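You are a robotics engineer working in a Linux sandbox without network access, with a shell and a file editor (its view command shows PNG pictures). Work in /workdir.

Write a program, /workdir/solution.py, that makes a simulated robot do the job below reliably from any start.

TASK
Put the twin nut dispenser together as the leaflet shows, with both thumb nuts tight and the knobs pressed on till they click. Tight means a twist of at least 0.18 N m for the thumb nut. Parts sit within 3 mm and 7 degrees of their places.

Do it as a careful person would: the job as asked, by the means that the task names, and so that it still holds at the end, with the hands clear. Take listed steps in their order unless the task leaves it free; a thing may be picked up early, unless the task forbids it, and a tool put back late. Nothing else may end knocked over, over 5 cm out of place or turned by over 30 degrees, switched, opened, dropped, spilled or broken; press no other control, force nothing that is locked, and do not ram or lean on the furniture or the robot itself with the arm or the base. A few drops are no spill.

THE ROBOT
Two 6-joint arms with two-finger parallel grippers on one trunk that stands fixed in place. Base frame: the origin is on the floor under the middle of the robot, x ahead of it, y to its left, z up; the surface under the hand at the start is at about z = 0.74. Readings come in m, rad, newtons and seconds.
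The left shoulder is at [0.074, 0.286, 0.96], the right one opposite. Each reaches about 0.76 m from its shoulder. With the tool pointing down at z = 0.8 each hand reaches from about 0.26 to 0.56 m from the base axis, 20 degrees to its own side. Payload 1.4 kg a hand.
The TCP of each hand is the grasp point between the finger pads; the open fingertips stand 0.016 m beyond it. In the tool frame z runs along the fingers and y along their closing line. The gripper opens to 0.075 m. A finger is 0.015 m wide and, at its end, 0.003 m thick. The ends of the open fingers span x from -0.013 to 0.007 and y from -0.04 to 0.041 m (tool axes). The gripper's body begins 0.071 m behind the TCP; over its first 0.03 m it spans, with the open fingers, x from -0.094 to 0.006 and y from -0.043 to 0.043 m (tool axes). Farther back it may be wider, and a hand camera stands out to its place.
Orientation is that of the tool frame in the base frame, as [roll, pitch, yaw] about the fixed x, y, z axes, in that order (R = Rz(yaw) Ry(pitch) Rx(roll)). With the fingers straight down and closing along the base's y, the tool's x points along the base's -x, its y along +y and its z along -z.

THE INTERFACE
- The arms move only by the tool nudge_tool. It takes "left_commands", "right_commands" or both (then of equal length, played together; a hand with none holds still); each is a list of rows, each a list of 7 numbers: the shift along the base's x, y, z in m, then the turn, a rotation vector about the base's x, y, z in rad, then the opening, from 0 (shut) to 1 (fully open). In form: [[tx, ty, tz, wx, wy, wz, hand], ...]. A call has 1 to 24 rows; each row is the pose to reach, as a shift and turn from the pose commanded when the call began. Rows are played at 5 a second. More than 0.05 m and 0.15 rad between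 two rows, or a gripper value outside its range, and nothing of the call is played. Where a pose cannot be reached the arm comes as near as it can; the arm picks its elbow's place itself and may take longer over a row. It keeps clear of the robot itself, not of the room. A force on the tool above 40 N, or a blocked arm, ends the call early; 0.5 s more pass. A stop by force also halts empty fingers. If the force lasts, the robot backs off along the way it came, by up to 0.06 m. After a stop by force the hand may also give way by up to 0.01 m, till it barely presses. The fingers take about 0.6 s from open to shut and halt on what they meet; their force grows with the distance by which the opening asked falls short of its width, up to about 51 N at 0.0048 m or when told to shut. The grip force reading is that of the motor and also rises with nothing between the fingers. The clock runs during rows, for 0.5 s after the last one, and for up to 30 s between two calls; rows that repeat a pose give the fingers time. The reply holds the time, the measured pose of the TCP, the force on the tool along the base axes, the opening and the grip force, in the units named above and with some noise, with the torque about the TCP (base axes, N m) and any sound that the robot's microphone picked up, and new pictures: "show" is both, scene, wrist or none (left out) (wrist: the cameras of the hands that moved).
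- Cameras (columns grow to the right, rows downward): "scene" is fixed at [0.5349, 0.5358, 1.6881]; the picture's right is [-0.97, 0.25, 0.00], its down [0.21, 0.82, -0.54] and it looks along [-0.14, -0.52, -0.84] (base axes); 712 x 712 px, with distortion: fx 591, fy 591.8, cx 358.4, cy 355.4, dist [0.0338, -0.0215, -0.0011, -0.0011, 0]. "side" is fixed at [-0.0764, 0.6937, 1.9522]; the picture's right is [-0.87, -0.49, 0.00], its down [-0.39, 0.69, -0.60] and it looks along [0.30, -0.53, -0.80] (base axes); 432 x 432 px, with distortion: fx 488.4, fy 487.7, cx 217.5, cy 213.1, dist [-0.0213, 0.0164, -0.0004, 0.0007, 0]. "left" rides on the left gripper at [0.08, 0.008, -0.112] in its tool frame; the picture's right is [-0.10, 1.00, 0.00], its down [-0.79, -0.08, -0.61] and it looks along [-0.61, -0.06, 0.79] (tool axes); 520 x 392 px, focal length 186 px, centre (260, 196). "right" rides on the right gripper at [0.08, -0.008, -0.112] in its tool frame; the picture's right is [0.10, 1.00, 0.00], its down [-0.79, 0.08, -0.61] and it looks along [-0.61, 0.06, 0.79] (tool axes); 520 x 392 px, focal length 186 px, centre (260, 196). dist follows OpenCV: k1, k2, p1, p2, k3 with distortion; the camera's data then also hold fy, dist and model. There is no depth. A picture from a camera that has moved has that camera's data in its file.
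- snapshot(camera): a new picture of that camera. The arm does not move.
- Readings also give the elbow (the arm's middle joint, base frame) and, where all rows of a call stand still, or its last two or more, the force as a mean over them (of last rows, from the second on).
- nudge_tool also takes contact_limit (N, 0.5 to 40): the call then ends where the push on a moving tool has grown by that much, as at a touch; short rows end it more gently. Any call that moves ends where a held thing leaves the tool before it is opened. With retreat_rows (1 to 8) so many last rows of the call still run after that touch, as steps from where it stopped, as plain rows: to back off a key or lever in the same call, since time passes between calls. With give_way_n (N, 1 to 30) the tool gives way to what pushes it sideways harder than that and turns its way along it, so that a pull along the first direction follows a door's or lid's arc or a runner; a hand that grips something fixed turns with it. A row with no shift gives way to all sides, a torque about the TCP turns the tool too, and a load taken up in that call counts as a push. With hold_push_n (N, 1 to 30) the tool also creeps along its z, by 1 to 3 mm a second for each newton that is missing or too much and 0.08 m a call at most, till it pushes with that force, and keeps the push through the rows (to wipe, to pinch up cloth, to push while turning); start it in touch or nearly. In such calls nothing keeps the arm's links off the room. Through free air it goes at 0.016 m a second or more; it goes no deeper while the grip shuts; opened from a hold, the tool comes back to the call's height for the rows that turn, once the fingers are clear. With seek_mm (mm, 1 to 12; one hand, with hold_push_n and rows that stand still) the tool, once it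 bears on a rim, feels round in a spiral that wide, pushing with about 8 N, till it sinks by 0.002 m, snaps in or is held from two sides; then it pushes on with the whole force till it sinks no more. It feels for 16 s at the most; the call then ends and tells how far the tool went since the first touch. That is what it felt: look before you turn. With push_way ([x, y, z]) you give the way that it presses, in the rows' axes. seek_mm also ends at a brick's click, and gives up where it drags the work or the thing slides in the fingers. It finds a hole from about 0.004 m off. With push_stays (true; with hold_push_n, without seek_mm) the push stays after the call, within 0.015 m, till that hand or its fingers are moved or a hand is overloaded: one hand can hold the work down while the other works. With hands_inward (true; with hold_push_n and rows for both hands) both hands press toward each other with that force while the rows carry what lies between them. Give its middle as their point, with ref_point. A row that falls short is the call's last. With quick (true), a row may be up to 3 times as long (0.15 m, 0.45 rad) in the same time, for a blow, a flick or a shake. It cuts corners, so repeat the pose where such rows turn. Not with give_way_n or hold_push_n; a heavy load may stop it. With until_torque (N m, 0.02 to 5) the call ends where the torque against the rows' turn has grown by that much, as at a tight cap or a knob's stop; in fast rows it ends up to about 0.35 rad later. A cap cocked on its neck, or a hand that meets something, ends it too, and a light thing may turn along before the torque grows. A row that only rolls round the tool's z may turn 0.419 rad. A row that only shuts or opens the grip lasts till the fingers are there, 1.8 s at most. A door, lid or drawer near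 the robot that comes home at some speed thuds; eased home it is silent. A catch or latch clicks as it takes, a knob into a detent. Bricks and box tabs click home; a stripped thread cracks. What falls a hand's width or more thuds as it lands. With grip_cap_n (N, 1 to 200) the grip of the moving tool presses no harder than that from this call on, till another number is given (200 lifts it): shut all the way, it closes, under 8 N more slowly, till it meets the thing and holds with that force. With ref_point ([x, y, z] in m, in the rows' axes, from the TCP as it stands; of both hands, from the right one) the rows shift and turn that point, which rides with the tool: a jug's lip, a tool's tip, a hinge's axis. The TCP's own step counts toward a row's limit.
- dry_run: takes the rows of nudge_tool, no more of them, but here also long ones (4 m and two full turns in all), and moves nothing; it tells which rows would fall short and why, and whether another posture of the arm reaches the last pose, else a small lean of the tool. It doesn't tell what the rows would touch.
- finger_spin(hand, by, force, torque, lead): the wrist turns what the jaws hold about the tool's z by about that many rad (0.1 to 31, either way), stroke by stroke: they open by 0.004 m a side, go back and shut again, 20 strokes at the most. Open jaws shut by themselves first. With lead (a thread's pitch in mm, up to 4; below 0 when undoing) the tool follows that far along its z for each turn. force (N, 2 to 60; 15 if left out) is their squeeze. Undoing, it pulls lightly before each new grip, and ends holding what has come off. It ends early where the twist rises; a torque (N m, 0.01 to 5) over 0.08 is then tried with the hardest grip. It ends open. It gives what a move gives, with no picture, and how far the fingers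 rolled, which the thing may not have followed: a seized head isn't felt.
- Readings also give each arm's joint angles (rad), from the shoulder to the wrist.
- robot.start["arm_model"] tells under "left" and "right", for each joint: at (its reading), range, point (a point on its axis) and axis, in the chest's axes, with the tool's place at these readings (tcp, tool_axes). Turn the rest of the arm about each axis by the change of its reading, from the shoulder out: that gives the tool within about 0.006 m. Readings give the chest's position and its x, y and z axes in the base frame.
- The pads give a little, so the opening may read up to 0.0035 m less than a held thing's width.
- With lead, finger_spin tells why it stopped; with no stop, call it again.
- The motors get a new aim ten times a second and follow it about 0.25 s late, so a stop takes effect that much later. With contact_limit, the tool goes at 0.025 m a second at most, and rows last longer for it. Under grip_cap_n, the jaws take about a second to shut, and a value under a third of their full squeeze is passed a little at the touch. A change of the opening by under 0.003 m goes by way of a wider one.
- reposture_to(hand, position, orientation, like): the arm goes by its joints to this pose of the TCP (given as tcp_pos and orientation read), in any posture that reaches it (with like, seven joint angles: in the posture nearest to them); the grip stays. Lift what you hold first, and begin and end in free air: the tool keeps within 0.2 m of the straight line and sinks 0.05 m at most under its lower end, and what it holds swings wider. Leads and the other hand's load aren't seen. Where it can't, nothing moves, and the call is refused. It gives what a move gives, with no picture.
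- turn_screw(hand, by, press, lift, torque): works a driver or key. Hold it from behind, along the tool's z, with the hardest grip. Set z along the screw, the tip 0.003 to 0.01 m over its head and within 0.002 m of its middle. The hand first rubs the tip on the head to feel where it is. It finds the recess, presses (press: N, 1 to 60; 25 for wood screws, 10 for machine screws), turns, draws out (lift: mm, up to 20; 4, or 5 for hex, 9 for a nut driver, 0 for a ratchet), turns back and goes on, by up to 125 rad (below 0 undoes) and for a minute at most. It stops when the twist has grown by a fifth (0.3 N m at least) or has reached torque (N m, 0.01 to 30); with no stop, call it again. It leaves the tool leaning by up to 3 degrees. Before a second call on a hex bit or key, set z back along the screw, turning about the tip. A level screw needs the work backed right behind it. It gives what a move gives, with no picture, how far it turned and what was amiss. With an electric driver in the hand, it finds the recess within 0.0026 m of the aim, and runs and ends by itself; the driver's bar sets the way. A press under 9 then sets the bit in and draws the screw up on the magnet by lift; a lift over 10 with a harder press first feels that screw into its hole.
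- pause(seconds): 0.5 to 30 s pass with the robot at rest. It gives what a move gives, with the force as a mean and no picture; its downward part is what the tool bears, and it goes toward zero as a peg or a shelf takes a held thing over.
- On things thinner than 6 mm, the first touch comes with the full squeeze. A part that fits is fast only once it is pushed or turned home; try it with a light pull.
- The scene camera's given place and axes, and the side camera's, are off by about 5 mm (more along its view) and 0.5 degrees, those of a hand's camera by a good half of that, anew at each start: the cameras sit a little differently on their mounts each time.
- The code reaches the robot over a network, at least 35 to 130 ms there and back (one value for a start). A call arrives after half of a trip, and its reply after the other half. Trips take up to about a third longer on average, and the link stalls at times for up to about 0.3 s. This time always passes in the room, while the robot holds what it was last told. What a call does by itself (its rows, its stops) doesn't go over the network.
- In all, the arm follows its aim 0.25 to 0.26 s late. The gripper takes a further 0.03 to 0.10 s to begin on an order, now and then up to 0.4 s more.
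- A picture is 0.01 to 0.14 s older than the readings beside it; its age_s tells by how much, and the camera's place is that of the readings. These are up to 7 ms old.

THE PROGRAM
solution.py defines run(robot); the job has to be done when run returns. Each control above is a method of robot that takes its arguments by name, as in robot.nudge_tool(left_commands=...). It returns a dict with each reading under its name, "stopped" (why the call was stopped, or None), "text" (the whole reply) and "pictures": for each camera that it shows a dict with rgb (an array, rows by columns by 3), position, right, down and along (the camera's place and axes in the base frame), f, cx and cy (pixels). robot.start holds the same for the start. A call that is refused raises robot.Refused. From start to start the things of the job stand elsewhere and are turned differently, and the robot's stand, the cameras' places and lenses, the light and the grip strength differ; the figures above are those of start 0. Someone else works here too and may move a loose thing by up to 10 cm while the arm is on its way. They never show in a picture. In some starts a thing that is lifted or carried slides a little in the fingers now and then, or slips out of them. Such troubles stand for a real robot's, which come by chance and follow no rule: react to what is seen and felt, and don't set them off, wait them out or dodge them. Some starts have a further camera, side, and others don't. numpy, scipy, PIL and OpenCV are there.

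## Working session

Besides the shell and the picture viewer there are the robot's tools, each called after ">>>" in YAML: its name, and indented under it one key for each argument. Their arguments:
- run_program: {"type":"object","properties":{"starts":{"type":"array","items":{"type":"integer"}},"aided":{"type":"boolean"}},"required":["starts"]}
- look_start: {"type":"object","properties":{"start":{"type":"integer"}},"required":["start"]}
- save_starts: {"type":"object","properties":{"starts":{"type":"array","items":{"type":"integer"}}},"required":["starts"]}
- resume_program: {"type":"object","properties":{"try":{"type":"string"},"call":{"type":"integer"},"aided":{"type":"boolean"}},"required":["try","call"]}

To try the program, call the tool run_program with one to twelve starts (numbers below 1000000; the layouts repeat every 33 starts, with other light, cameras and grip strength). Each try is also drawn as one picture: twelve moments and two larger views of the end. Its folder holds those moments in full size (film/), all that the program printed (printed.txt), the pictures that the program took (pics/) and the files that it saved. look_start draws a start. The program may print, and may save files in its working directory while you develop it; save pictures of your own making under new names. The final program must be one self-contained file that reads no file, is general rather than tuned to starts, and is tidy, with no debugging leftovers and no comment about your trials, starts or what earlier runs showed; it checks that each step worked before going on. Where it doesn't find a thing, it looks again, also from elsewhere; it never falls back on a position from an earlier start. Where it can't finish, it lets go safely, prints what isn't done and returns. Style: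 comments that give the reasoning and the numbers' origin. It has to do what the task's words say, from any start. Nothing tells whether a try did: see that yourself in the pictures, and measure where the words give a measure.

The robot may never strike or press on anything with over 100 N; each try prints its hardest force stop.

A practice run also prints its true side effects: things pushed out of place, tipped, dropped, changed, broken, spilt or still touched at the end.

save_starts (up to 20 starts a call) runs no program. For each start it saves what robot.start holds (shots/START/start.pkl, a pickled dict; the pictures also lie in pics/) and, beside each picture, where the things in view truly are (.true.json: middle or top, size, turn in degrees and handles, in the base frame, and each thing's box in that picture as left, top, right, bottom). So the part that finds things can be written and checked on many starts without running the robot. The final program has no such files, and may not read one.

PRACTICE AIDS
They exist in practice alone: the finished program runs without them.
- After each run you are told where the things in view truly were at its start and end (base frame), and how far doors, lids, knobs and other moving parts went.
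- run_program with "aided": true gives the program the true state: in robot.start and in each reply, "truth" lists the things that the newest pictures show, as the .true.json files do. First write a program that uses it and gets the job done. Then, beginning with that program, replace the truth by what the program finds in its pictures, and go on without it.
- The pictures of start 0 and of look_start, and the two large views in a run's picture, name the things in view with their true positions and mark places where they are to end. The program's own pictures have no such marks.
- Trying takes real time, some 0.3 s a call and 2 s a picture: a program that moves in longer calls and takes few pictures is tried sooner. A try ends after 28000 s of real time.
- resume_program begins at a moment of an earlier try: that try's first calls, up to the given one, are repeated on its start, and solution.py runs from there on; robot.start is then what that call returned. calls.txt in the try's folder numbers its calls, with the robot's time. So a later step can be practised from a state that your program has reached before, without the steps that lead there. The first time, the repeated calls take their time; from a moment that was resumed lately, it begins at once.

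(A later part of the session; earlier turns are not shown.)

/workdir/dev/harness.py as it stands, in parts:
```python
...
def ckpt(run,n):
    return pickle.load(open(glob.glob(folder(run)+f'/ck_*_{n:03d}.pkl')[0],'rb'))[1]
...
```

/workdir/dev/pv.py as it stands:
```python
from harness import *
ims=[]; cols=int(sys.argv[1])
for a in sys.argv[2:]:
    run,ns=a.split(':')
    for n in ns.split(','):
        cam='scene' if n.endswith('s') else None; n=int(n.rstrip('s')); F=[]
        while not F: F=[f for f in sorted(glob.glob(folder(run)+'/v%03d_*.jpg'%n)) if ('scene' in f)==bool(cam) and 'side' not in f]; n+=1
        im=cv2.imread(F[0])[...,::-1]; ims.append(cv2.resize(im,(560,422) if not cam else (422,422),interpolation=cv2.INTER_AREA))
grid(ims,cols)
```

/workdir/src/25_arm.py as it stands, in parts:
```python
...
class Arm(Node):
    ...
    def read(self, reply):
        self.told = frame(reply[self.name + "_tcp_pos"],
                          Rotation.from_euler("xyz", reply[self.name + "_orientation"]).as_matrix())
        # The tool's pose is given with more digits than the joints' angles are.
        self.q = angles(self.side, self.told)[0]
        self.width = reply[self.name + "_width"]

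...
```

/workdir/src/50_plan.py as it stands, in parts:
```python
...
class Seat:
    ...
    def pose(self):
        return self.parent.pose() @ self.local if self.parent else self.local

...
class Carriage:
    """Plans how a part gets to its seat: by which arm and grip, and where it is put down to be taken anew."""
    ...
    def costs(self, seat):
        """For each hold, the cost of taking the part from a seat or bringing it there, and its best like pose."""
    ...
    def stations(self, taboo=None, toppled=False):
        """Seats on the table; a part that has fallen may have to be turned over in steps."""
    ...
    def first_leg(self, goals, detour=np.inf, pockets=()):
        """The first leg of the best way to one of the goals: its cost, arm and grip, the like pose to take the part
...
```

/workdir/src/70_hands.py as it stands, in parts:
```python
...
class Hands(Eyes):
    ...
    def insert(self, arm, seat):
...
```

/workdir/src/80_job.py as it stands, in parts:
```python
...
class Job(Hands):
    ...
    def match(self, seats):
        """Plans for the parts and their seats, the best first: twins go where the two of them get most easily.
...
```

```bash
cd /workdir; sed -n '211,330p' runs/027_start20/log.txt | cut -c1-190 | grep -v "steer"; cat src/35_search.py
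```

```text
== knob call 333 t 719.3 cpu 82
  pick knob right tilt 36 w 28.5 at [0.272 0.003 0.749] trust 0.82
    335 look knob 0.80  e-t(abs) [0.2 1.4 0.0]
    338 look knob 0.73  e-t [-0.3 0.9 0.4] tilt 0
    width 26.9 in hand [-0.4 -0.1 -0.2 -0.1 -0.1 0.0]
    340 look knob 0.84 wheel 0.83 off [-0.9 -2.1 29.1 -1.8 -0.2 -0.6] e-t [-0.1 -0.4 0.5] tilt 90
    343 look knob 0.87 wheel 0.81 off [-0.1 2.0 18.0 0.2 -0.1 -0.2] e-t [0.3 -0.1 0.4] tilt 88
    345 enter True [-1.0 0.3 7.9 0.1 -0.5 0.6]
  HEARD 349 snap
    349 press True [0.6 -5.6 -8.5 -0.7 0.2 -1.4] [-2.5, -1.5, -0.7]
    leave
    351 look knob 0.95 off [-0.8 -1.6 -1.8 -1.1 0.0 0.2] e-t [0.1 -1.4 1.1] tilt 90
== hopper call 351 t 754.6 cpu 86
  pick hopper right tilt 48 w 55.3 at [0.474 -0.237 0.794] trust 0.87
    352 look hopper 0.65  e-t(abs) [0.8 -1.7 0.2]
    355 look hopper 0.58  e-t [2.0 -1.8 -0.7] tilt 1
    width 54.9 in hand [1.4 2.2 0.1 -1.6 0.4 -0.3]
  STOP 356 stopped in row 10 (right hand): the held thing left the tool; the commanded pose is now the measured one
  TROUBLE 357 stopped in row 10 (right hand): the held thing left the tool; the commanded pose is now the measured one
    360 regain
== hopper call 360 t 779.0 cpu 88
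  inspect [0.473 -0.044 0.794] 0.55
  pick hopper left tilt 36 w 2.5 at [0.635 0.459 0.794] trust 0.84
    363 look hopper 0.78  e-t(abs) [2.9 1.2 0.2]
    369 look hopper 0.82  e-t [0.2 3.2 0.6] tilt 1
    width 2.7 in hand [2.6 -0.0 4.7 -0.1 -0.5 -0.2]
    370 look hopper 0.85 stand -1.00 off [1.6 -0.2 13.4 -0.6 -1.0 -1.5] e-t [0.6 -0.7 0.4] tilt 1
    374 look hopper 0.78 stand -1.00 off [0.2 1.5 10.0 0.3 -1.0 -0.3] e-t [0.3 0.2 0.0] tilt 1
    381 enter True [-1.2 -0.5 2.4 -0.6 -0.1 -0.2]
    382 look hopper 0.81 stand -1.00 off [-0.4 1.8 -0.2 1.0 0.1 0.3] e-t [0.6 -0.1 -0.1] tilt 0
    sink True
    leave
    384 look hopper 0.83 off [-0.1 0.5 0.6 0.3 -0.4 0.1] e-t [0.5 -0.8 0.7] tilt 0
== hopper call 384 t 819.1 cpu 94
  pick hopper right tilt 54 w 55.3 at [0.491 -0.289 0.783] trust 0.82
    386 look hopper 0.72  e-t(abs) [0.3 -1.2 -0.1]
    390 look hopper 0.25  e-t [2.2 -0.4 1.1] tilt 90
    width 54.9 in hand [0.1 -0.1 -3.0 0.0 -0.5 -0.0]
    392 look hopper 0.57 stand -1.00 off [29.1 0.8 0.4 1.1 -11.2 -3.2] e-t [-5.6 -2.9 -12.6] tilt 21
    396 look hopper 0.48 stand -1.00 off [1.2 2.1 9.4 1.7 0.1 1.2] e-t [-1.6 -1.3 -13.6] tilt 10
    401 enter True [-0.8 0.9 3.1 2.3 1.1 0.8]
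    402 look hopper 0.26 stand -1.00 off [3.4 0.3 -6.1 0.3 -0.2 0.0] e-t [-6.3 -3.0 -19.1] tilt 10
    sink False
    403 right LOST ['red lid']
    403 look hopper 0.53 stand -1.00 off [4.3 4.6 26.6 2.4 -1.0 5.8] e-t [-6.6 -4.2 -13.4] tilt 10
    405 look hopper 0.50 stand -1.00 off [-1.4 -1.2 8.4 0.1 0.6 -0.3] e-t [-8.1 -4.1 -14.5] tilt 9
    409 enter True [-0.9 0.2 2.6 0.9 0.4 0.3]
    410 look hopper 0.48 stand -1.00 off [2.6 0.1 -5.3 0.1 -0.2 -0.0] e-t [-9.4 -4.3 -18.2] tilt 10
    sink True
    leave
  HEARD 411 thud, thud
    412 look hopper 0.38 off [0.1 0.3 -0.2 -0.0 -0.0 0.0] 
== red lid call 412 t 874.0 cpu 102
  inspect [0.288 0.584 0.754] 0.55
  pick red lid left tilt 18 w 35.2 at [0.289 0.585 0.754] trust 1.00
    415 look lid 0.00  
  TROUBLE 415 something has been moved
== red lid call 415 t 886.4 cpu 103
  pick red lid left tilt 12 w 35.2 at [0.365 0.611 0.754] trust 1.00
    416 look lid 1.00  e-t(abs) [2.9 1.3 -0.2]
    419 look lid 0.48  e-t [0.4 5.1 1.6] tilt 1
    width 35.4 in hand [-0.6 -0.0 1.5 -0.0 0.1 -0.0]
    421 look lid 0.29 hopper 0.84 off [0.9 -1.1 23.7 -0.5 -0.4 -0.3] e-t [1.0 -3.0 -0.6] tilt 1
    424 look lid 0.54 hopper 0.86 off [-0.6 -1.3 14.2 -0.4 -1.1 -0.4] e-t [0.5 -2.3 2.8] tilt 0
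    427 RUB from [-1.2 4.4 10.1 -0.3 -0.3 0.3]
    428 enter False [-0.6 1.4 10.9 -0.9 -0.5 0.2]
    429 look lid 0.59 hopper 0.83 off [-0.6 2.1 20.2 -0.9 -0.7 -0.1] e-t [0.4 -2.0 1.9] tilt 1
    432 look lid 0.69 hopper 0.90 off [-1.7 -1.1 13.3 -0.5 -0.5 0.4] e-t [1.2 -2.2 3.0] tilt 1
    434 enter True [-1.5 -1.8 3.3 -2.5 -0.7 -0.2]
    435 look lid 0.60 hopper 0.78 off [0.2 -1.7 2.9 0.6 -0.8 -0.2] e-t [1.1 -2.1 2.6] tilt 1
    sink True
    leave
    437 look lid 0.91 off [-0.5 -0.0 0.5 2.0 -1.4 -0.0] e-t [0.1 -0.8 0.3] tilt 0
== green lid call 437 t 923.0 cpu 109
  pick green lid right tilt 54 w 13.0 at [0.437 -0.352 0.754] trust 0.99
    439 look lid 0.97  e-t(abs) [-0.1 -1.1 -0.2]
    442 look lid 0.79  e-t [2.3 -2.1 0.3] tilt 1
    width 13.4 in hand [1.2 -0.5 0.6 0.4 -0.1 -0.4]
    444 look lid 0.86 hopper 0.43 off [-3.8 1.5 19.0 1.6 1.3 -0.2] e-t [2.6 -0.6 0.4] tilt 3
    447 look lid 0.82 hopper 0.35 off [-2.4 -0.6 11.3 1.2 0.0 0.3] e-t [4.4 -0.2 1.8] tilt 1
    449 enter True [-0.2 -1.4 1.0 1.9 0.2 0.7]
    450 look lid 0.87 hopper 0.32 off [0.5 -3.5 -4.1 0.5 -0.4 -0.0] e-t [2.6 -0.6 0.8] tilt 0
    sink True
    leave
    452 look lid 0.00 off [-0.7 -0.4 0.3 0.2 -0.1 -0.3] 
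  TROUBLE 452 the green lid is not in its seat
== green lid call 452 t 953.8 cpu 113
  inspect [0.435 0.117 0.754] 0.55
  pick green lid right tilt 48 w 13.0 at [0.496 0.024 0.754] trust 0.88
    461 look lid 0.00  
  TROUBLE 461 something has been moved
== green lid call 461 t 985.2 cpu 118
  inspect [0.491 0.024 0.754] 0.55
  pick green lid left tilt 36 w 35.2 at [0.530 -0.051 0.754] trust 0.36
    472 left LOST ['green lid']
    472 look lid 0.00  
  TROUBLE 472 something has been moved
== green lid call 472 t 1021.8 cpu 125
  inspect [0.532 -0.055 0.754] 0.55
  pick green lid left tilt 42 w 35.2 at [0.558 -0.048 0.754] trust 0.38
    484 left LOST ['green lid']
    484 look lid 0.00  
  TROUBLE 484 something has been moved
== green lid call 484 t 1059.4 cpu 132
  inspect [0.559 -0.048 0.754] 0.55


# ------------------------------------------------------------------ finding parts

def colours(view, kind, pose, others):
    """The share of a part's visible surface that has its colour in the picture, and the share that is visible."""
    local = apply(inverse(view.T) @ pose, kind.specks + 0.08 * (kind.middle - kind.specks))
    pixels = view.pixels(local)
    framed = view.inside(pixels) & (local[:, 2] > 0.01)
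    depth, _, stuff, owner = cast(view, [(kind.mesh, pose), *others, *view.blockers], pixels[framed])
    clear = CLEAR in kind.speck_stuff
    if clear:
        stuff[owner < 0], owner[owner < 0] = CLEAR, 0
    shown = (owner == 0) & (stuff != VAGUE)
    looks = [view.looks[s][v, u] for s, (u, v) in zip(stuff[shown], np.rint(pixels[framed][shown]).astype(int))]
    # Another thing that shows through a clear part speaks neither for it nor against it.
    looks += [0.5] * np.sum(clear & (owner > 0) & (depth > local[framed, 2]))
    return np.mean(looks) if looks else 0, len(looks) / len(local)


def apron(kind, rest):
    """Points of the table just round a part that lies so, and the outward direction at each."""
    foot = cv2.convexHull((apply(rest, kind.mesh.points)[:, :2] / MM).astype(np.float32))[:, 0] * MM
    foot = np.vstack([foot, foot[0]])
    way = np.r_[0, np.cumsum(np.linalg.norm(np.diff(foot, axis=0), axis=1))]
    points = np.array([np.interp(np.arange(24) / 24 * way[-1], way, column) for column in foot.T]).T
    out = (np.roll(points, -1, 0) - np.roll(points, 1, 0))[:, ::-1] * (1, -1)
    out /= np.linalg.norm(out, axis=1, keepdims=True)
    return np.c_[points + 0.009 * out, np.zeros(24)], np.c_[out, np.zeros(24)]


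# Turned by so many degrees, these parts look nearly the same.
RIVALS = {STAND.name: 180, WHEEL.name: 180, HOUSING.name: 90}


class Search:
    """Looks for a part in what the known shapes leave of a view: first by colours, all over the table,
    then by edges at the likeliest places."""

    HIDDEN = 0.35

    def __init__(self, view, table, known):
        self.view, self.known = view, []
        self.looks = np.zeros((YELLOW + 1, *view.size[::-1]), np.float16)
        for stuff, look in view.looks.items():
            self.looks[stuff] = look
        self.pixels = np.mgrid[1:view.size[1]:3, 1:view.size[0]:3][::-1].transpose(1, 2, 0)
        x, y, _ = view.at_height(self.pixels.reshape(-1, 2), TABLE).T
        self.hide((x < table[0]) | (x > table[1]) | (y < table[2]) | (y > table[3]), (BLACK, WHITE, METAL, CLEAR))
        self.explain(view.blockers)
        self.known = []
        self.explain(known)

    def hide(self, mask, materials):
        """Makes these of the grid's pixels count neither for nor against a guess."""
        mask = np.pad(np.kron(mask.reshape(self.pixels.shape[:2]), np.ones((3, 3), np.uint8)), (0, 2))
        mask = cv2.dilate(mask[:self.view.size[1], :self.view.size[0]], np.ones((3, 3))) > 0
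        for stuff in materials:
            self.looks[stuff, mask] = self.HIDDEN

    def explain(self, shapes):
        self.known += shapes
        stuff = np.concatenate([cast(self.view, shapes, part, None)[2] for part in np.array_split(self.pixels.reshape(-1, 2), 8)])
        self.hide((stuff != NOTHING) & (stuff != CLEAR), self.view.looks)
        self.hide(stuff == CLEAR, (WHITE, METAL, CLEAR, WOOD))

    def look(self, points, stuff):
        local = apply(inverse(self.view.T), points).astype(np.float32)
        pixels = np.rint(self.view.pixels(local))
        inside = self.view.inside(pixels, 0) & (local[..., 2] > 0.01)
        u, v = np.moveaxis(np.where(inside[..., None], pixels, 0).astype(int), -1, 0)
        return np.where(inside, self.looks[stuff, v, u], self.HIDDEN)

    def guesses(self, kind, rest, yaws, region):
        """Poses on the table that put the part on its colours and wood before it, with their scores."""
        step = np.clip(kind.radius / 22, 0.004, 0.007)
        cells = np.mgrid[region[0]:region[1]:step, region[2]:region[3]:step, TABLE:1][..., 0].transpose(1, 2, 0)
        rest = shifted(rest, -apply(rest, kind.specks).mean(0) * (1, 1, 0))
        specks, (table, outward) = apply(rest, kind.specks), apron(kind, rest)
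        coloured = self.look(cells + specks.mean(0), np.bincount(kind.speck_stuff).argmax()) > 0.5
        cells = cells[cv2.dilate(np.uint8(coloured), np.ones((2 * int(0.5 * kind.radius / step) + 1,) * 2)) > 0]
        found = []
        for turn in hinge(2, yaws) if len(cells) else ():
            near = cells[self.look(cells[:, None] + apply(turn, specks[:8]), kind.speck_stuff[:8]).mean(1) > 0.3]
            round_it = near[:, None] + apply(turn, table)
            facing = ((self.view.T[:3, 3] - round_it) * apply(turn, outward)).sum(2) > -0.02
            score = (0.65 * self.look(near[:, None] + apply(turn, specks), kind.speck_stuff).mean(1)
                     + 0.35 * (self.look(round_it, WOOD) * facing).sum(1) / np.maximum(facing.sum(1), 1))
            for _ in range(4):
                if len(score) and score.max() > 0.42:
                    found.append((score.max(), shifted(turn @ rest, near[score.argmax()])))
                    score[np.linalg.norm(near - near[score.argmax()], axis=1) < 0.6 * kind.radius] = 0
        return found

    def check(self, kind, pose):
        """Moves a guess onto the picture's edges. Gives how well it fits there, from 0 to 1, and that pose."""
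        view = self.view
        turn = np.clip(0.5 / kind.radius, 5, 8) if kind.period or pose[2, 2] < 0.9 else 0
        sd = spread((4, 4, 0), 0) if kind is LEAFLET else spread(np.array([1, 1, 0]) * (4 + 50 * kind.radius), (0, 0, turn))
        for sigmas in (6, 4, 2.5)[kind.radius < 0.08:], (1.5,):
            outline, pivot = Outline(view, kind.mesh, pose, self.known), apply(pose, kind.middle)
            if outline.length[outline.plain].sum() < 20:
                return 0, pose
            step = anneal(lambda s, sigma: outline.rate(view, s, pivot, sigma), np.diag(sd ** 2), sigmas, 96)
            pose, sd = frame(pivot) @ stepped(step) @ shifted(pose, -pivot), sd / 3
        outline.update(view, pose)
        colour, visible = colours(view, kind, pose, self.known)
        return outline.support(view) * ramp(colour, 0.1, 0.6) * ramp(visible, 0.1, 0.6), pose

    def settle(self, kind, pose):
        """Like check, but also tries the turn that the part is easily taken for."""
        turns = [0, RIVALS[kind.name] * DEG] if kind.name in RIVALS and abs(pose[2, 2]) > 0.9 else [0]
        return max((self.check(kind, pose @ hinge(2, turn)) for turn in turns), key=lambda entry: entry[0])

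    def find(self, kind, region, ways, yaws=None, most=8, refuted=()):
        """How well the likeliest pose of a part that lies in one of these ways fits, and that pose.
        A place counts for less each time that it has been refuted."""
        found = [(0, 0, None)]
        for rest in ways:
            period = kind.period if abs(rest[2, 2]) > 0.9 else 2 * np.pi
            step = min(15 * DEG, 0.02 / kind.radius)
            guesses, tried = self.guesses(kind, rest, np.arange(0, period or step, step) if yaws is None else yaws, region), []
            for score, pose in sorted(guesses, key=lambda guess: -guess[0]):
                specks = apply(pose, kind.specks[:12])
                if len(tried) < most and all(np.linalg.norm(specks[:, None] - other, axis=2).min(1).max() > 0.25 * kind.radius
                                             or norm(specks.mean(0) - other[:12].mean(0)) > 0.5 * kind.radius for other in tried):
                    tried.append(apply(pose, kind.specks))
                    quality, pose = self.check(kind, pose)
                    weight = ramp(score, 0.2, 0.8) * 0.7 ** sum(norm(apply(pose, kind.middle) - p) < 0.015 for p in refuted)
                    found.append((quality * weight, weight, pose))
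        quality, weight, pose = max(found, key=lambda entry: entry[0])
        if quality and kind.name in RIVALS:
            quality, pose = self.settle(kind, pose)
            quality *= weight
        return quality, pose
```

```bash
cd /workdir; for f in runs/0[12]*/log.txt; do awk -v f=$f '/^== /{ph=$2} /  pick /{p=$0} /held thing left|fingers are empty/ && /TROUBLE/ {if (ph!="screw" && ph!="turn") print f, ph, substr(p,1,60), substr($0,1,50)}' $f; done; ls runs | wc -l; grep -l . runs/0[12]*/log.txt | wc -l; grep -h "HEARD" runs/0[12]*/log.txt | awk '{$1="";$2=""; print}' | sort | uniq -c; python3 dev/pv.py 3 027_20:361,386,390,392,396,412
```

```text
runs/025_start17/log.txt     TROUBLE 27 stopped in row 4 (left hand): the hel
runs/026_start4/log.txt housing   pick housing left tilt 30 w 58.0 at [0.394 0.298 0.771] tr   TROUBLE 313 stopped in row 8 (left hand): the he
runs/027_start20/log.txt hopper   pick hopper right tilt 48 w 55.3 at [0.474 -0.237 0.794] t   TROUBLE 357 stopped in row 10 (right hand): the 
66
36
     35   snap
      2   thud
      1   thud, thud
```

View /workdir/v/a.png

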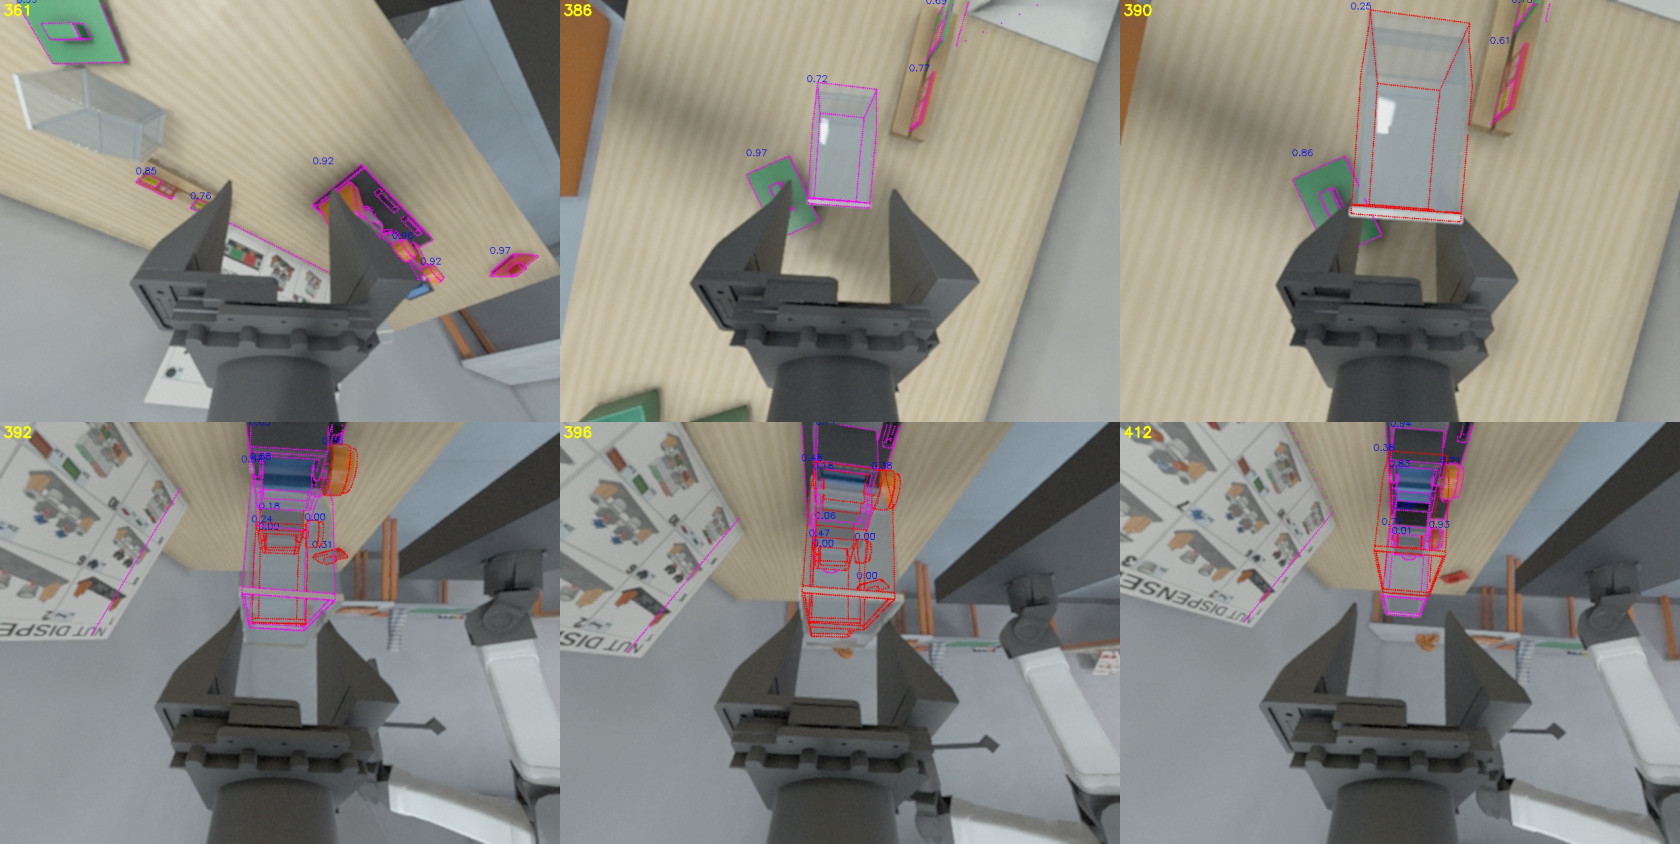

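```bash
cd /workdir; python3 - <<'E'
import glob,re,collections
Q=collections.defaultdict(list); Z=collections.defaultdict(list); H=collections.defaultdict(list)
for f in sorted(glob.glob('runs/02[0-7]_*/log.txt')):
    L=open(f).read().split('\n')
    for i,l in enumerate(L):
        if l.strip()=='leave':
            for m in L[i+1:i+4]:
                g=re.match(r'\s+\d+ look (\w+) (-?[\d.]+) off \[(.*?)\]',m)
                if g: Q[g[1]].append(float(g[2])); break
        if l.strip()=='sink True':
            g=re.match(r'\s+\d+ look (\w+) (-?[\d.]+) .*off \[(.*?)\]',L[i-1])
            if g: Z[g[1]].append(float(g[3].split()[2])); H[g[1]].append(float(g[2]))
for k in Q: print(k,len(Q[k]),'leave q',sorted(Q[k])[:9],'\n    held q',sorted(H[k])[:8],'z',sorted(Z[k])[:5],sorted(Z[k])[-4:])
E
cat > /tmp/p.py <<'E'
import sys; sys.path.insert(0,'/workdir/dev')
from harness import *
d=ckpt('027_20',384); w=d['world']; seat=[s for s in d['steps'][6] if not s.body][0]; b=[b for b in w.of(HOPPER) if not b.parent][0]
print(b.fallen,b.pose())
p=Carriage(w,b); c=p.costs(seat)[0]; S=p.stations(toppled=True); T=np.array([p.costs(s)[0] for s in S]); up=np.array([s.pose()[2,2]>.9 for s in S])
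print(len(S),up.sum())
for k,(a,g) in enumerate(p.holds):
    if np.isfinite(p.taking[k]): print(a.name,g.tilt,g.width,'take %.1f seat %.1f own %.1f upright %.1f other %.1f'%(p.taking[k],c[k],p.own[k],T[up,k].min(),T[~up,k].min()))
t0=time.time(); r=p.first_leg([seat],3); print(r[0],r[1].name,r[2].tilt,r[2].width,r[4],r[5] is seat,time.time()-t0)
E
python3 /tmp/p.py
```

```text
cup 20 leave q [0.88, 0.95, 0.95, 0.98, 0.98, 0.98, 0.98, 0.98, 0.99] 
    held q [0.81, 0.83, 0.89, 0.92, 0.93, 0.94, 0.94, 0.96] z [-1.7, -1.0, -0.9, -0.8, -0.5] [0.3, 0.4, 1.2, 1.6]
plate 8 leave q [0.96, 0.97, 0.97, 0.97, 0.98, 0.98, 0.99, 0.99] 
    held q [0.92, 0.94, 0.94, 0.96, 0.96, 0.98, 0.98, 0.99] z [-0.6, -0.0, 0.1, 0.5, 0.6] [0.6, 0.8, 1.0, 1.2]
nut 16 leave q [0.92, 0.97, 0.97, 0.99, 0.99, 0.99, 1.0, 1.0, 1.0] 
    held q [0.87, 0.9, 0.92, 0.93, 0.93, 0.94, 0.94, 0.95] z [-0.4, -0.3, -0.3, -0.2, -0.0] [0.7, 0.7, 0.8, 1.6]
housing 16 leave q [0.82, 0.87, 0.96, 0.97, 0.98, 0.99, 0.99, 1.0, 1.0] 
    held q [0.74, 0.89, 0.89, 0.92, 0.95, 0.97, 0.97, 0.98] z [-0.8, -0.8, -0.7, -0.7, -0.7] [0.1, 0.2, 0.6, 2.3]
wheel 16 leave q [0.83, 0.87, 0.89, 0.9, 0.92, 0.94, 0.94, 0.95, 0.96] 
    held q [0.75, 0.78, 0.86, 0.87, 0.88, 0.89, 0.9, 0.91] z [-1.4, -1.1, -0.5, -0.5, -0.4] [0.5, 0.9, 0.9, 1.7]
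knob 16 leave q [0.77, 0.79, 0.85, 0.85, 0.94, 0.95, 0.95, 0.95, 0.97] 
    held q [] z [] []
hopper 16 leave q [0.38, 0.61, 0.62, 0.7, 0.7, 0.74, 0.76, 0.78, 0.82] 
    held q [0.48, 0.67, 0.69, 0.69, 0.7, 0.72, 0.73, 0.76] z [-5.3, -0.7, -0.5, -0.3, -0.2] [0.9, 1.2, 1.6, 1.8]
lid 16 leave q [0.0, 0.52, 0.64, 0.86, 0.91, 0.91, 0.96, 0.96, 0.98] 
    held q [0.6, 0.73, 0.84, 0.87, 0.88, 0.92, 0.93, 0.94] z [-4.1, -0.3, -0.2, -0.1, -0.1] [0.7, 1.0, 1.2, 2.9]
ticket 14 leave q [0.85, 0.91, 0.91, 0.93, 0.94, 0.94, 0.95, 0.97, 0.97] 
    held q [0.76, 0.89, 0.9, 0.92, 0.92, 0.93, 0.94, 0.95] z [-1.0, -0.7, -0.4, -0.4, -0.4] [0.2, 0.4, 0.4, 0.6]
True [[-0.    -0.985  0.17   0.482]
 [ 0.    -0.17  -0.985 -0.236]
 [ 1.    -0.     0.     0.783]
 [ 0.     0.     0.     1.   ]]
117 45
right 54 0.055299999999999995 take 0.7 seat 2.0 own 0.9 upright 0.0 other 1.1
right 60 0.055299999999999995 take 0.2 seat 8.1 own 1.1 upright 0.0 other 1.1
right 66 0.055299999999999995 take 0.1 seat 8.1 own 1.4 upright 0.0 other 1.0
right 72 0.055299999999999995 take 0.1 seat 8.1 own 1.8 upright 0.0 other 1.0
right 78 0.055299999999999995 take 0.1 seat 8.1 own 2.2 upright 0.0 other 1.0
right -54 0.055299999999999995 take 0.2 seat inf own 2.2 upright inf other 1.1
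right -42 0.055299999999999995 take 0.2 seat inf own 1.4 upright inf other 1.1
right -30 0.055299999999999995 take 0.2 seat inf own 0.9 upright inf other 1.0
right -18 0.055299999999999995 take 0.2 seat inf own 0.4 upright inf other 1.0
right -6 0.055299999999999995 take 0.2 seat inf own 0.2 upright inf other 1.0
right 6 0.055299999999999995 take 0.2 seat inf own 0.0 upright inf other 1.0
right 18 0.055299999999999995 take 0.3 seat inf own 0.0 upright 0.2 other 1.0
right 30 0.055299999999999995 take 0.6 seat inf own 0.2 upright 0.1 other 1.0
right -42 0.055299999999999995 take 1.2 seat 12.0 own 1.4 upright 0.0 other 1.1
right -30 0.055299999999999995 take 0.1 seat 12.1 own 0.9 upright 0.0 other 1.1
right -18 0.055299999999999995 take 0.1 seat 12.1 own 0.4 upright 0.0 other 1.0
right -6 0.055299999999999995 take 0.1 seat 12.1 own 0.2 upright inf other 1.0
right 6 0.055299999999999995 take 0.1 seat 12.8 own 0.0 upright inf other 1.0
right 18 0.055299999999999995 take 0.2 seat inf own 0.0 upright inf other 1.0
right 30 0.055299999999999995 take 0.2 seat inf own 0.2 upright inf other 1.0
right 42 0.055299999999999995 take 0.3 seat inf own 0.4 upright inf other 1.0
right 54 0.055299999999999995 take 0.3 seat inf own 0.9 upright inf other 1.0
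3.6477742296676006 right 54 0.055299999999999995 [[ 0.069 -0.998  0.002  0.416]
 [ 0.998  0.069  0.001  0.128]
 [-0.001  0.002  1.     0.87 ]
 [ 0.     0.     0.     1.   ]] True 2.915956497192383
```

```bash
cd /workdir && wc -l src/*.py && cat src/10_geom.py src/20_parts.py
```

```text
   194 src/10_geom.py
   125 src/20_parts.py
   263 src/25_arm.py
   364 src/30_vision.py
   135 src/35_search.py
   206 src/40_world.py
   322 src/50_plan.py
   191 src/60_motion.py
    98 src/65_eyes.py
   321 src/70_hands.py
   290 src/80_job.py
  2509 total
import cv2
import numpy as np
from scipy.spatial import KDTree
from scipy.spatial.transform import Rotation

MM = 0.001
DEG = np.pi / 180
EX, EY, EZ = np.eye(3)
TABLE = 0.74
# Materials. VAGUE hides what is behind it but has no edges that could be trusted.
NOTHING, VAGUE, BLACK, ORANGE, METAL, WHITE, BLUE, RED, GREEN, CLEAR, WOOD, YELLOW = range(12)


# ------------------------------------------------------------------ rigid motions

def rot(vector):
    return cv2.Rodrigues(np.asarray(vector, float).reshape(3, 1))[0]


def rotvec(matrix):
    return Rotation.from_matrix(matrix).as_rotvec()


def frame(p=(0, 0, 0), R=None):
    T = np.eye(4)
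    T[:3, 3] = p
    if R is not None:
        T[:3, :3] = R
    return T


def turned(vector):
    return frame(R=rot(vector))


def at(x, y, z):
    return frame(np.array([x, y, z]) * MM)


def planar(x, y, z, yaw):
    return frame((x, y, z), rot(yaw * EZ))


def inverse(T):
    return frame(-T[:3, :3].T @ T[:3, 3], T[:3, :3].T)


def apply(T, points):
    """The points moved by T, which may be a stack of poses."""
    points = np.asarray(points, float)
    shift = T[..., :3, 3] if points.ndim == 1 else T[..., None, :3, 3]
    return points @ np.swapaxes(T[..., :3, :3], -1, -2) + shift


def hinge(axis, angle, place=(0, 0, 0)):
    """Poses at a place, turned about axis 0, 1 or 2 by each of the angles."""
    i, j = (axis + 1) % 3, (axis + 2) % 3
    T = np.tile(frame(place), np.shape(angle) + (1, 1))
    T[..., i, i] = T[..., j, j] = np.cos(angle)
    T[..., j, i] = np.sin(angle)
    T[..., i, j] = -T[..., j, i]
    return T


def adjoint(T):
    """Takes a small step (shift, turn) in T's own axes to the same motion about the outer origin."""
    A = np.kron(np.eye(2), T[:3, :3])
    A[:3, 3:] = np.cross(T[:3, 3], T[:3, :3].T).T
    return A


def stepped(step):
    return frame(step[:3], rot(step[3:]))


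def step_of(T):
    return np.r_[T[:3, 3], rotvec(T[:3, :3])]


def shifted(T, shift):
    return frame(shift) @ T


def nudged(T, step):
    """T shifted by step[:3] and turned about its own origin by step[3:], both in the outer axes."""
    return frame(T[:3, 3] + step[:3], rot(step[3:]) @ T[:3, :3])


def difference(A, B):
    """The step that nudges B onto A."""
    return np.r_[A[:3, 3] - B[:3, 3], rotvec(A[:3, :3] @ B[:3, :3].T)]


def yaw_of(T):
    return np.arctan2(T[1, 0], T[0, 0])


def wrap(angle, period=2 * np.pi):
    return (angle + period / 2) % period - period / 2


def norm(v):
    return float(np.linalg.norm(v))


def ramp(x, zero, one):
    return np.clip((x - zero) / (one - zero), 0, 1)


def spread(shift, turn):
    """Six standard deviations from millimetres and degrees, each one number or three."""
    return np.r_[np.broadcast_to(shift, 3) * MM, np.broadcast_to(turn, 3) * DEG]


# ------------------------------------------------------------------ meshes (given in mm)

def circle(r, z, x=0, y=0, n=24):
    a = (np.arange(n) / n - 1 / 8) * 2 * np.pi
    return np.c_[x + r * np.cos(a), y + r * np.sin(a), np.full(n, z)]


def rectangle(w, d, z, x=0, y=0, n=4):
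    corners = np.array([[1, -1], [1, 1], [-1, 1], [-1, -1], [1, -1]]) * [w / 2, d / 2] + [x, y]
    t = np.arange(n) * 4 / n
    return np.c_[np.interp(t, range(5), corners[:, 0]), np.interp(t, range(5), corners[:, 1]), np.full(n, z)]


def loft(stuff, *rings, tube=False):
    """A solid skinned over rings that run up its outside (and, for a tube, down its inside)."""
    n, m = len(rings[0]), len(rings)
    faces = []
    for k in range(m if tube else m - 1):
        a, b = k * n, (k + 1) % m * n
        for i in range(n):
            j = (i + 1) % n
            faces += [(a + i, a + j, b + j), (a + i, b + j, b + i)]
    if not tube:
        top = (m - 1) * n
        for i in range(1, n - 1):
            faces += [(0, i + 1, i), (top, top + i, top + i + 1)]
    return np.vstack(rings), np.array(faces), stuff


def block(stuff, x0, x1, y0, y1, z0, z1):
    return loft(stuff, *[rectangle(x1 - x0, y1 - y0, z, (x0 + x1) / 2, (y0 + y1) / 2) for z in (z0, z1)])


def lathe(stuff, profile, x=0, n=24, tube=False):
    return loft(stuff, *[circle(r, z, x, n=n) for r, z in profile], tube=tube)


def stack(stuff, profile, x=0, y=0, tube=False):
    return loft(stuff, *[rectangle(w, d, z, x, y) for w, d, z in profile], tube=tube)


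def placed(solid, T):
    return apply(T, solid[0]), solid[1], solid[2]


class Mesh:
    """A union of solids, with the edges that can show in a picture."""

    def __init__(self, *solids):
        starts = np.cumsum([0] + [len(s[0]) for s in solids])
        self.points = np.vstack([s[0] for s in solids]) * MM
        self.faces = np.vstack([s[1] + k for s, k in zip(solids, starts)])
        self.stuff = np.concatenate([np.full(len(s[1]), s[2]) for s in solids])
        a, b, c = self.points[self.faces].transpose(1, 0, 2)
        self.normals = np.cross(b - a, c - a)
        self.normals /= np.linalg.norm(self.normals, axis=1, keepdims=True) + 1e-18
        sides = {}
        for f, (i, j, k) in enumerate(self.faces.tolist()):
            for pair in (i, j), (j, k), (k, i):
                sides.setdefault((min(pair), max(pair)), []).append(f)
        edges = np.array([(*pair, *fs) for pair, fs in sides.items() if len(fs) == 2])
        bend = np.einsum("ij,ij->i", self.normals[edges[:, 2]], self.normals[edges[:, 3]])
        self.edges = edges[bend < 0.9995]
        # Gentler bends are facets of a round surface: they show only as its outline.
        self.sharp = bend[bend < 0.9995] < np.cos(24 * DEG)
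        self.low, self.high = self.points.min(0), self.points.max(0)

    def specks(self, count):
        """Points spread as evenly as can be over the surface, and their materials."""
        random = np.random.default_rng(0)
        corners = self.points[self.faces]
        area = np.linalg.norm(np.cross(corners[:, 1] - corners[:, 0], corners[:, 2] - corners[:, 0]), axis=1)
        area *= np.where(self.stuff == VAGUE, 1e-9, 1)
        faces = random.choice(len(area), 30 * count, p=area / area.sum())
        points = np.einsum("ij,ijk->ik", random.dirichlet((1, 1, 1), len(faces)), corners[faces])
        chosen, apart = [], np.linalg.norm(points - points.mean(0), axis=1) + 1
        for _ in range(count):
            chosen.append(apart.argmax())
            apart = np.minimum(apart, np.linalg.norm(points - points[chosen[-1]], axis=1))
        return points[chosen], self.stuff[faces[chosen]]


# ------------------------------------------------------------------ the kit
# Sizes are in mm, measured by fitting these models to pictures of the kit. Each part's axes are those that it
# has in the finished dispenser, seen from the front: x to the right, y to the back, z up from its underside.

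ALONG_Y = turned(-90 * DEG * EX)
STUD, STATION = 118, 48
DECK, POST_TOP, PLATE_TOP, STUD_TOP = 16, 88, 98, 110


def stand_solids():
    yield stack(BLACK, [(269.5, 112, 3.5), (269.5, 112, DECK - 1.2), (267, 109.5, DECK)], 0, -11.6)
    for s in -1, 1:
        yield stack(ORANGE, [(22, 72, DECK), (22, 52, POST_TOP)], s * STUD)
        yield lathe(METAL, [(3, POST_TOP), (3, STUD_TOP - 1), (2, STUD_TOP)], s * STUD, n=16)
        yield lathe(BLACK, [(27.5, DECK), (27.5, 22.7), (23.4, 22.7), (23.4, DECK)], s * STATION, tube=True)
        yield stack(BLACK, [(61, 11, DECK), (61, 11, 26), (57, 7, 26), (57, 7, DECK)], s * STATION, -57, True)


def plate_solids():
    for s in -1, 1:
        yield loft(METAL, *[rectangle(85, 54, z, s * 42.5) for z in (0, 9.8)],
                   *[rectangle(33.2, 33.2, z, s * STATION) for z in (9.8, 0)], tube=True)
        yield loft(METAL, *[rectangle(46, 54, z, s * 108, n=16) for z in (0, 9.8)],
                   *[circle(3.6, z, s * STUD, n=16) for z in (9.8, 0)], tube=True)


def housing_solids():
    yield stack(BLACK, [(27, 27, 0), (31.8, 31.8, 2), (31.8, 31.8, 23), (57.8, 47.8, 23), (57.8, 47.8, 36)])
    yield block(VAGUE, -25, 25, -20, 20, 36, 37)
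    # The notched walls, section by section; their top is chamfered on the outside.
    top = [(-28.9, 61.4), (-27.4, 63.3), (-7.7, 63.3), (-6.6, 61.4), (-4.31, 57.2), (-4.3, 45.8)]
    sections = [np.array([(x, 19.9, 36), (x, 23.9, 36), (x, 23.9, min(z - 0.01, 61.4)), (x, 22.4 if z > 62 else 23.9, z),
                          (x, 19.9, z)]) for x, z in top + [(-x, z) for x, z in top[::-1]]]
    side = [rectangle(w, 39.8, z, 24.9 + w / 2) for w, z in ((4, 36), (4, 61.4), (2.5, 63.3))]
    for T in hinge(2, [0, np.pi]):
        yield placed(loft(BLACK, *sections), T)
        yield placed(loft(BLACK, *side), T)


def wheel_solids():
    """The wheel's origin is on its shaft, in the middle of the vanes."""
    solids = [lathe(WHITE, [(2.8, -44.7), (4.1, -43.2), (4.1, -18.2)], n=16), lathe(WHITE, [(4.1, 18.2), (4.1, 27.2)], n=16),
              lathe(BLUE, [(7.8, -18.2), (7.8, 18.2)], n=16)]
    solids += [placed(block(BLUE, -19.8, 19.8, -1.3, 1.3, -18.2, 18.2), turned(k * 60 * DEG * EZ)) for k in range(3)]
    return [placed(solid, ALONG_Y) for solid in solids]


def hopper_solids():
    yield stack(CLEAR, [(64.8, 54.2, 0), (64.8, 54.2, 7.3), (85.5, 55.3, 39.4), (85.5, 55.3, 103.8)])
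    yield stack(WHITE, [(85.8, 55.4, 103.8), (85.8, 55.4, 108.1), (85, 54.6, 108.1), (85, 54.6, 103.8)], tube=True)


def lid_solids(colour):
    yield stack(colour, [(74, 43.6, 0), (78.2, 47.8, 2), (78.2, 47.8, 8.5), (87.5, 56.7, 8.5), (87.5, 56.7, 11.8),
                         (35, 12.8, 11.8), (35, 12.8, 26.7), (33.4, 11.2, 27.7)])


def ticket_solids(colour):
    yield block(colour, -27.1, 27.1, -1.7, 1.7, 0, 42)
    yield block(YELLOW, 1.2, 23.7, -1.75, 0, 15.5, 37.2)


def leaflet_solids():
    """An A3 sheet that leans back by 30 degrees, and the foot that it stands on."""
    yield placed(block(WHITE, -210, 210, 0, 3, 0, 298), hinge(0, -30 * DEG, (0, 0, 2)))
    yield block(VAGUE, -210, 210, 10, 190, 0, 3)
    yield stack(VAGUE, [(300, 170, 3), (300, 10, 200)], 0, 125)


class Kind:
    """A part's shape, and the boxes (x0, x1, y0, y1, z0, z1) that the robot keeps clear of.

    period is the turn about z after which it looks the same (0: it is round); rest is the height of its origin
    where it is laid out."""

    def __init__(self, name, solids, boxes=None, period=360, rest=0):
        self.name, self.solids, self.period, self.rest = name, list(solids), period * DEG, rest * MM
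        self.mesh = Mesh(*self.solids)
        self.boxes = np.array(boxes).reshape(-1, 3, 2) * MM if boxes else np.c_[self.mesh.low, self.mesh.high][None]
        self.middle = (self.mesh.low + self.mesh.high) / 2
        self.radius = norm(self.mesh.high - self.mesh.low) / 2
        self.specks, self.speck_stuff = self.mesh.specks(48)


STAND = Kind("stand", stand_solids(), [
    (-135, 135, -68, 45, 0, 16), (-78, 78, -63, 28, 16, 26), (107, 129, -36, 36, 16, 52), (-129, -107, -36, 36, 16, 52),
    (107, 129, -31, 31, 52, 88), (-129, -107, -31, 31, 52, 88), (115, 121, -3, 3, 88, 110), (-121, -115, -3, 3, 88, 110)])
PLATE = Kind("bridge plate", plate_solids(), period=180)
CUP = Kind("cup", [lathe(WHITE, [(22, 0), (22.4, 8), (27.25, 41.6), (24.7, 41.6), (20, 4)], n=32)], period=0)
NUT = Kind("thumb nut", [lathe(BLACK, [(12.8, 5.4), (12.8, 15.4), (3.2, 15.9), (3.2, 5.4)], tube=True),
                         lathe(WOOD, [(6.9, 0), (6.9, 5.4)], n=16)], period=0)
HOUSING = Kind("housing", housing_solids(), [
    (-15, 15, -15, 15, 0, 23), (-29, 29, -24, 24, 23, 40), (-29, -25, -24, 24, 40, 63), (25, 29, -24, 24, 40, 63),
    (-29, 29, -24, -20, 40, 63), (-29, 29, 20, 24, 40, 63)], 180)
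WHEEL = Kind("paddle wheel", wheel_solids(), [(-20, 20, -19, 19, -18, 18), (-4, 4, -45, 27, -4, 4)], rest=17.8)
KNOB = Kind("knob", [lathe(ORANGE, [(15, 0), (15, 12.1), (13.3, 12.6), (13.3, 17.1), (12.6, 18)])], period=0)
HOPPER = Kind("hopper", hopper_solids(),
              [(-33, 33, -28, 28, 0, 10), (-38, 38, -28, 28, 10, 24), (-43, 43, -28, 28, 24, 108)], 180)
LID_BOXES = [(-38, 38, -23, 23, 0, 8), (-44, 44, -28.5, 28.5, 8, 12), (-17, 17, -6, 6, 12, 27)]
RED_LID = Kind("red lid", lid_solids(RED), LID_BOXES, 180)
GREEN_LID = Kind("green lid", lid_solids(GREEN), LID_BOXES, 180)
RED_TICKET = Kind("red ticket", ticket_solids(RED))
GREEN_TICKET = Kind("green ticket", ticket_solids(GREEN))
RACK = Kind("ticket rack", [block(VAGUE, -77, 77, -18, -3, 0, 18), block(VAGUE, -77, 77, 3, 18, 0, 18)])
LEAFLET = Kind("leaflet", leaflet_solids(), [(-210, 210, 0.577 * z, 190, z, z + 26) for z in range(0, 260, 26)])
TICKETS, LIDS = (RED_TICKET, GREEN_TICKET), (RED_LID, GREEN_LID)


def lying(kind, tip, spin=0):
    """A part on the table with its middle over the origin, spun about its z and then tipped about x (degrees)."""
    T = hinge(0, tip * DEG) @ hinge(2, spin * DEG)
    return shifted(T, -apply(T, kind.middle) * (1, 1, 0) - apply(T, kind.mesh.points)[:, 2].min() * EZ)


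# The other ways in which parts come to rest after a fall. The cup's and the nut's angles are those of their flanks.
TOPPLED = {kind: [lying(kind, *turn) for turn in turns] for kind, turns in {
    CUP: [(83,), (180,)], NUT: [(42.5,), (90,), (180,)], KNOB: [(90,), (180,)], HOUSING: [(90,), (90, 90), (180,)],
    HOPPER: [(90,), (90, 90)], RED_TICKET: [(90,), (-90,)], GREEN_TICKET: [(90,), (-90,)]}.items()}


def rests(kind, fallen):
    """The ways in which a part may lie on the table. A ticket cannot stand there."""
    return [frame(kind.rest * EZ)] * (kind not in TICKETS) + (TOPPLED.get(kind, []) if fallen else [])
```

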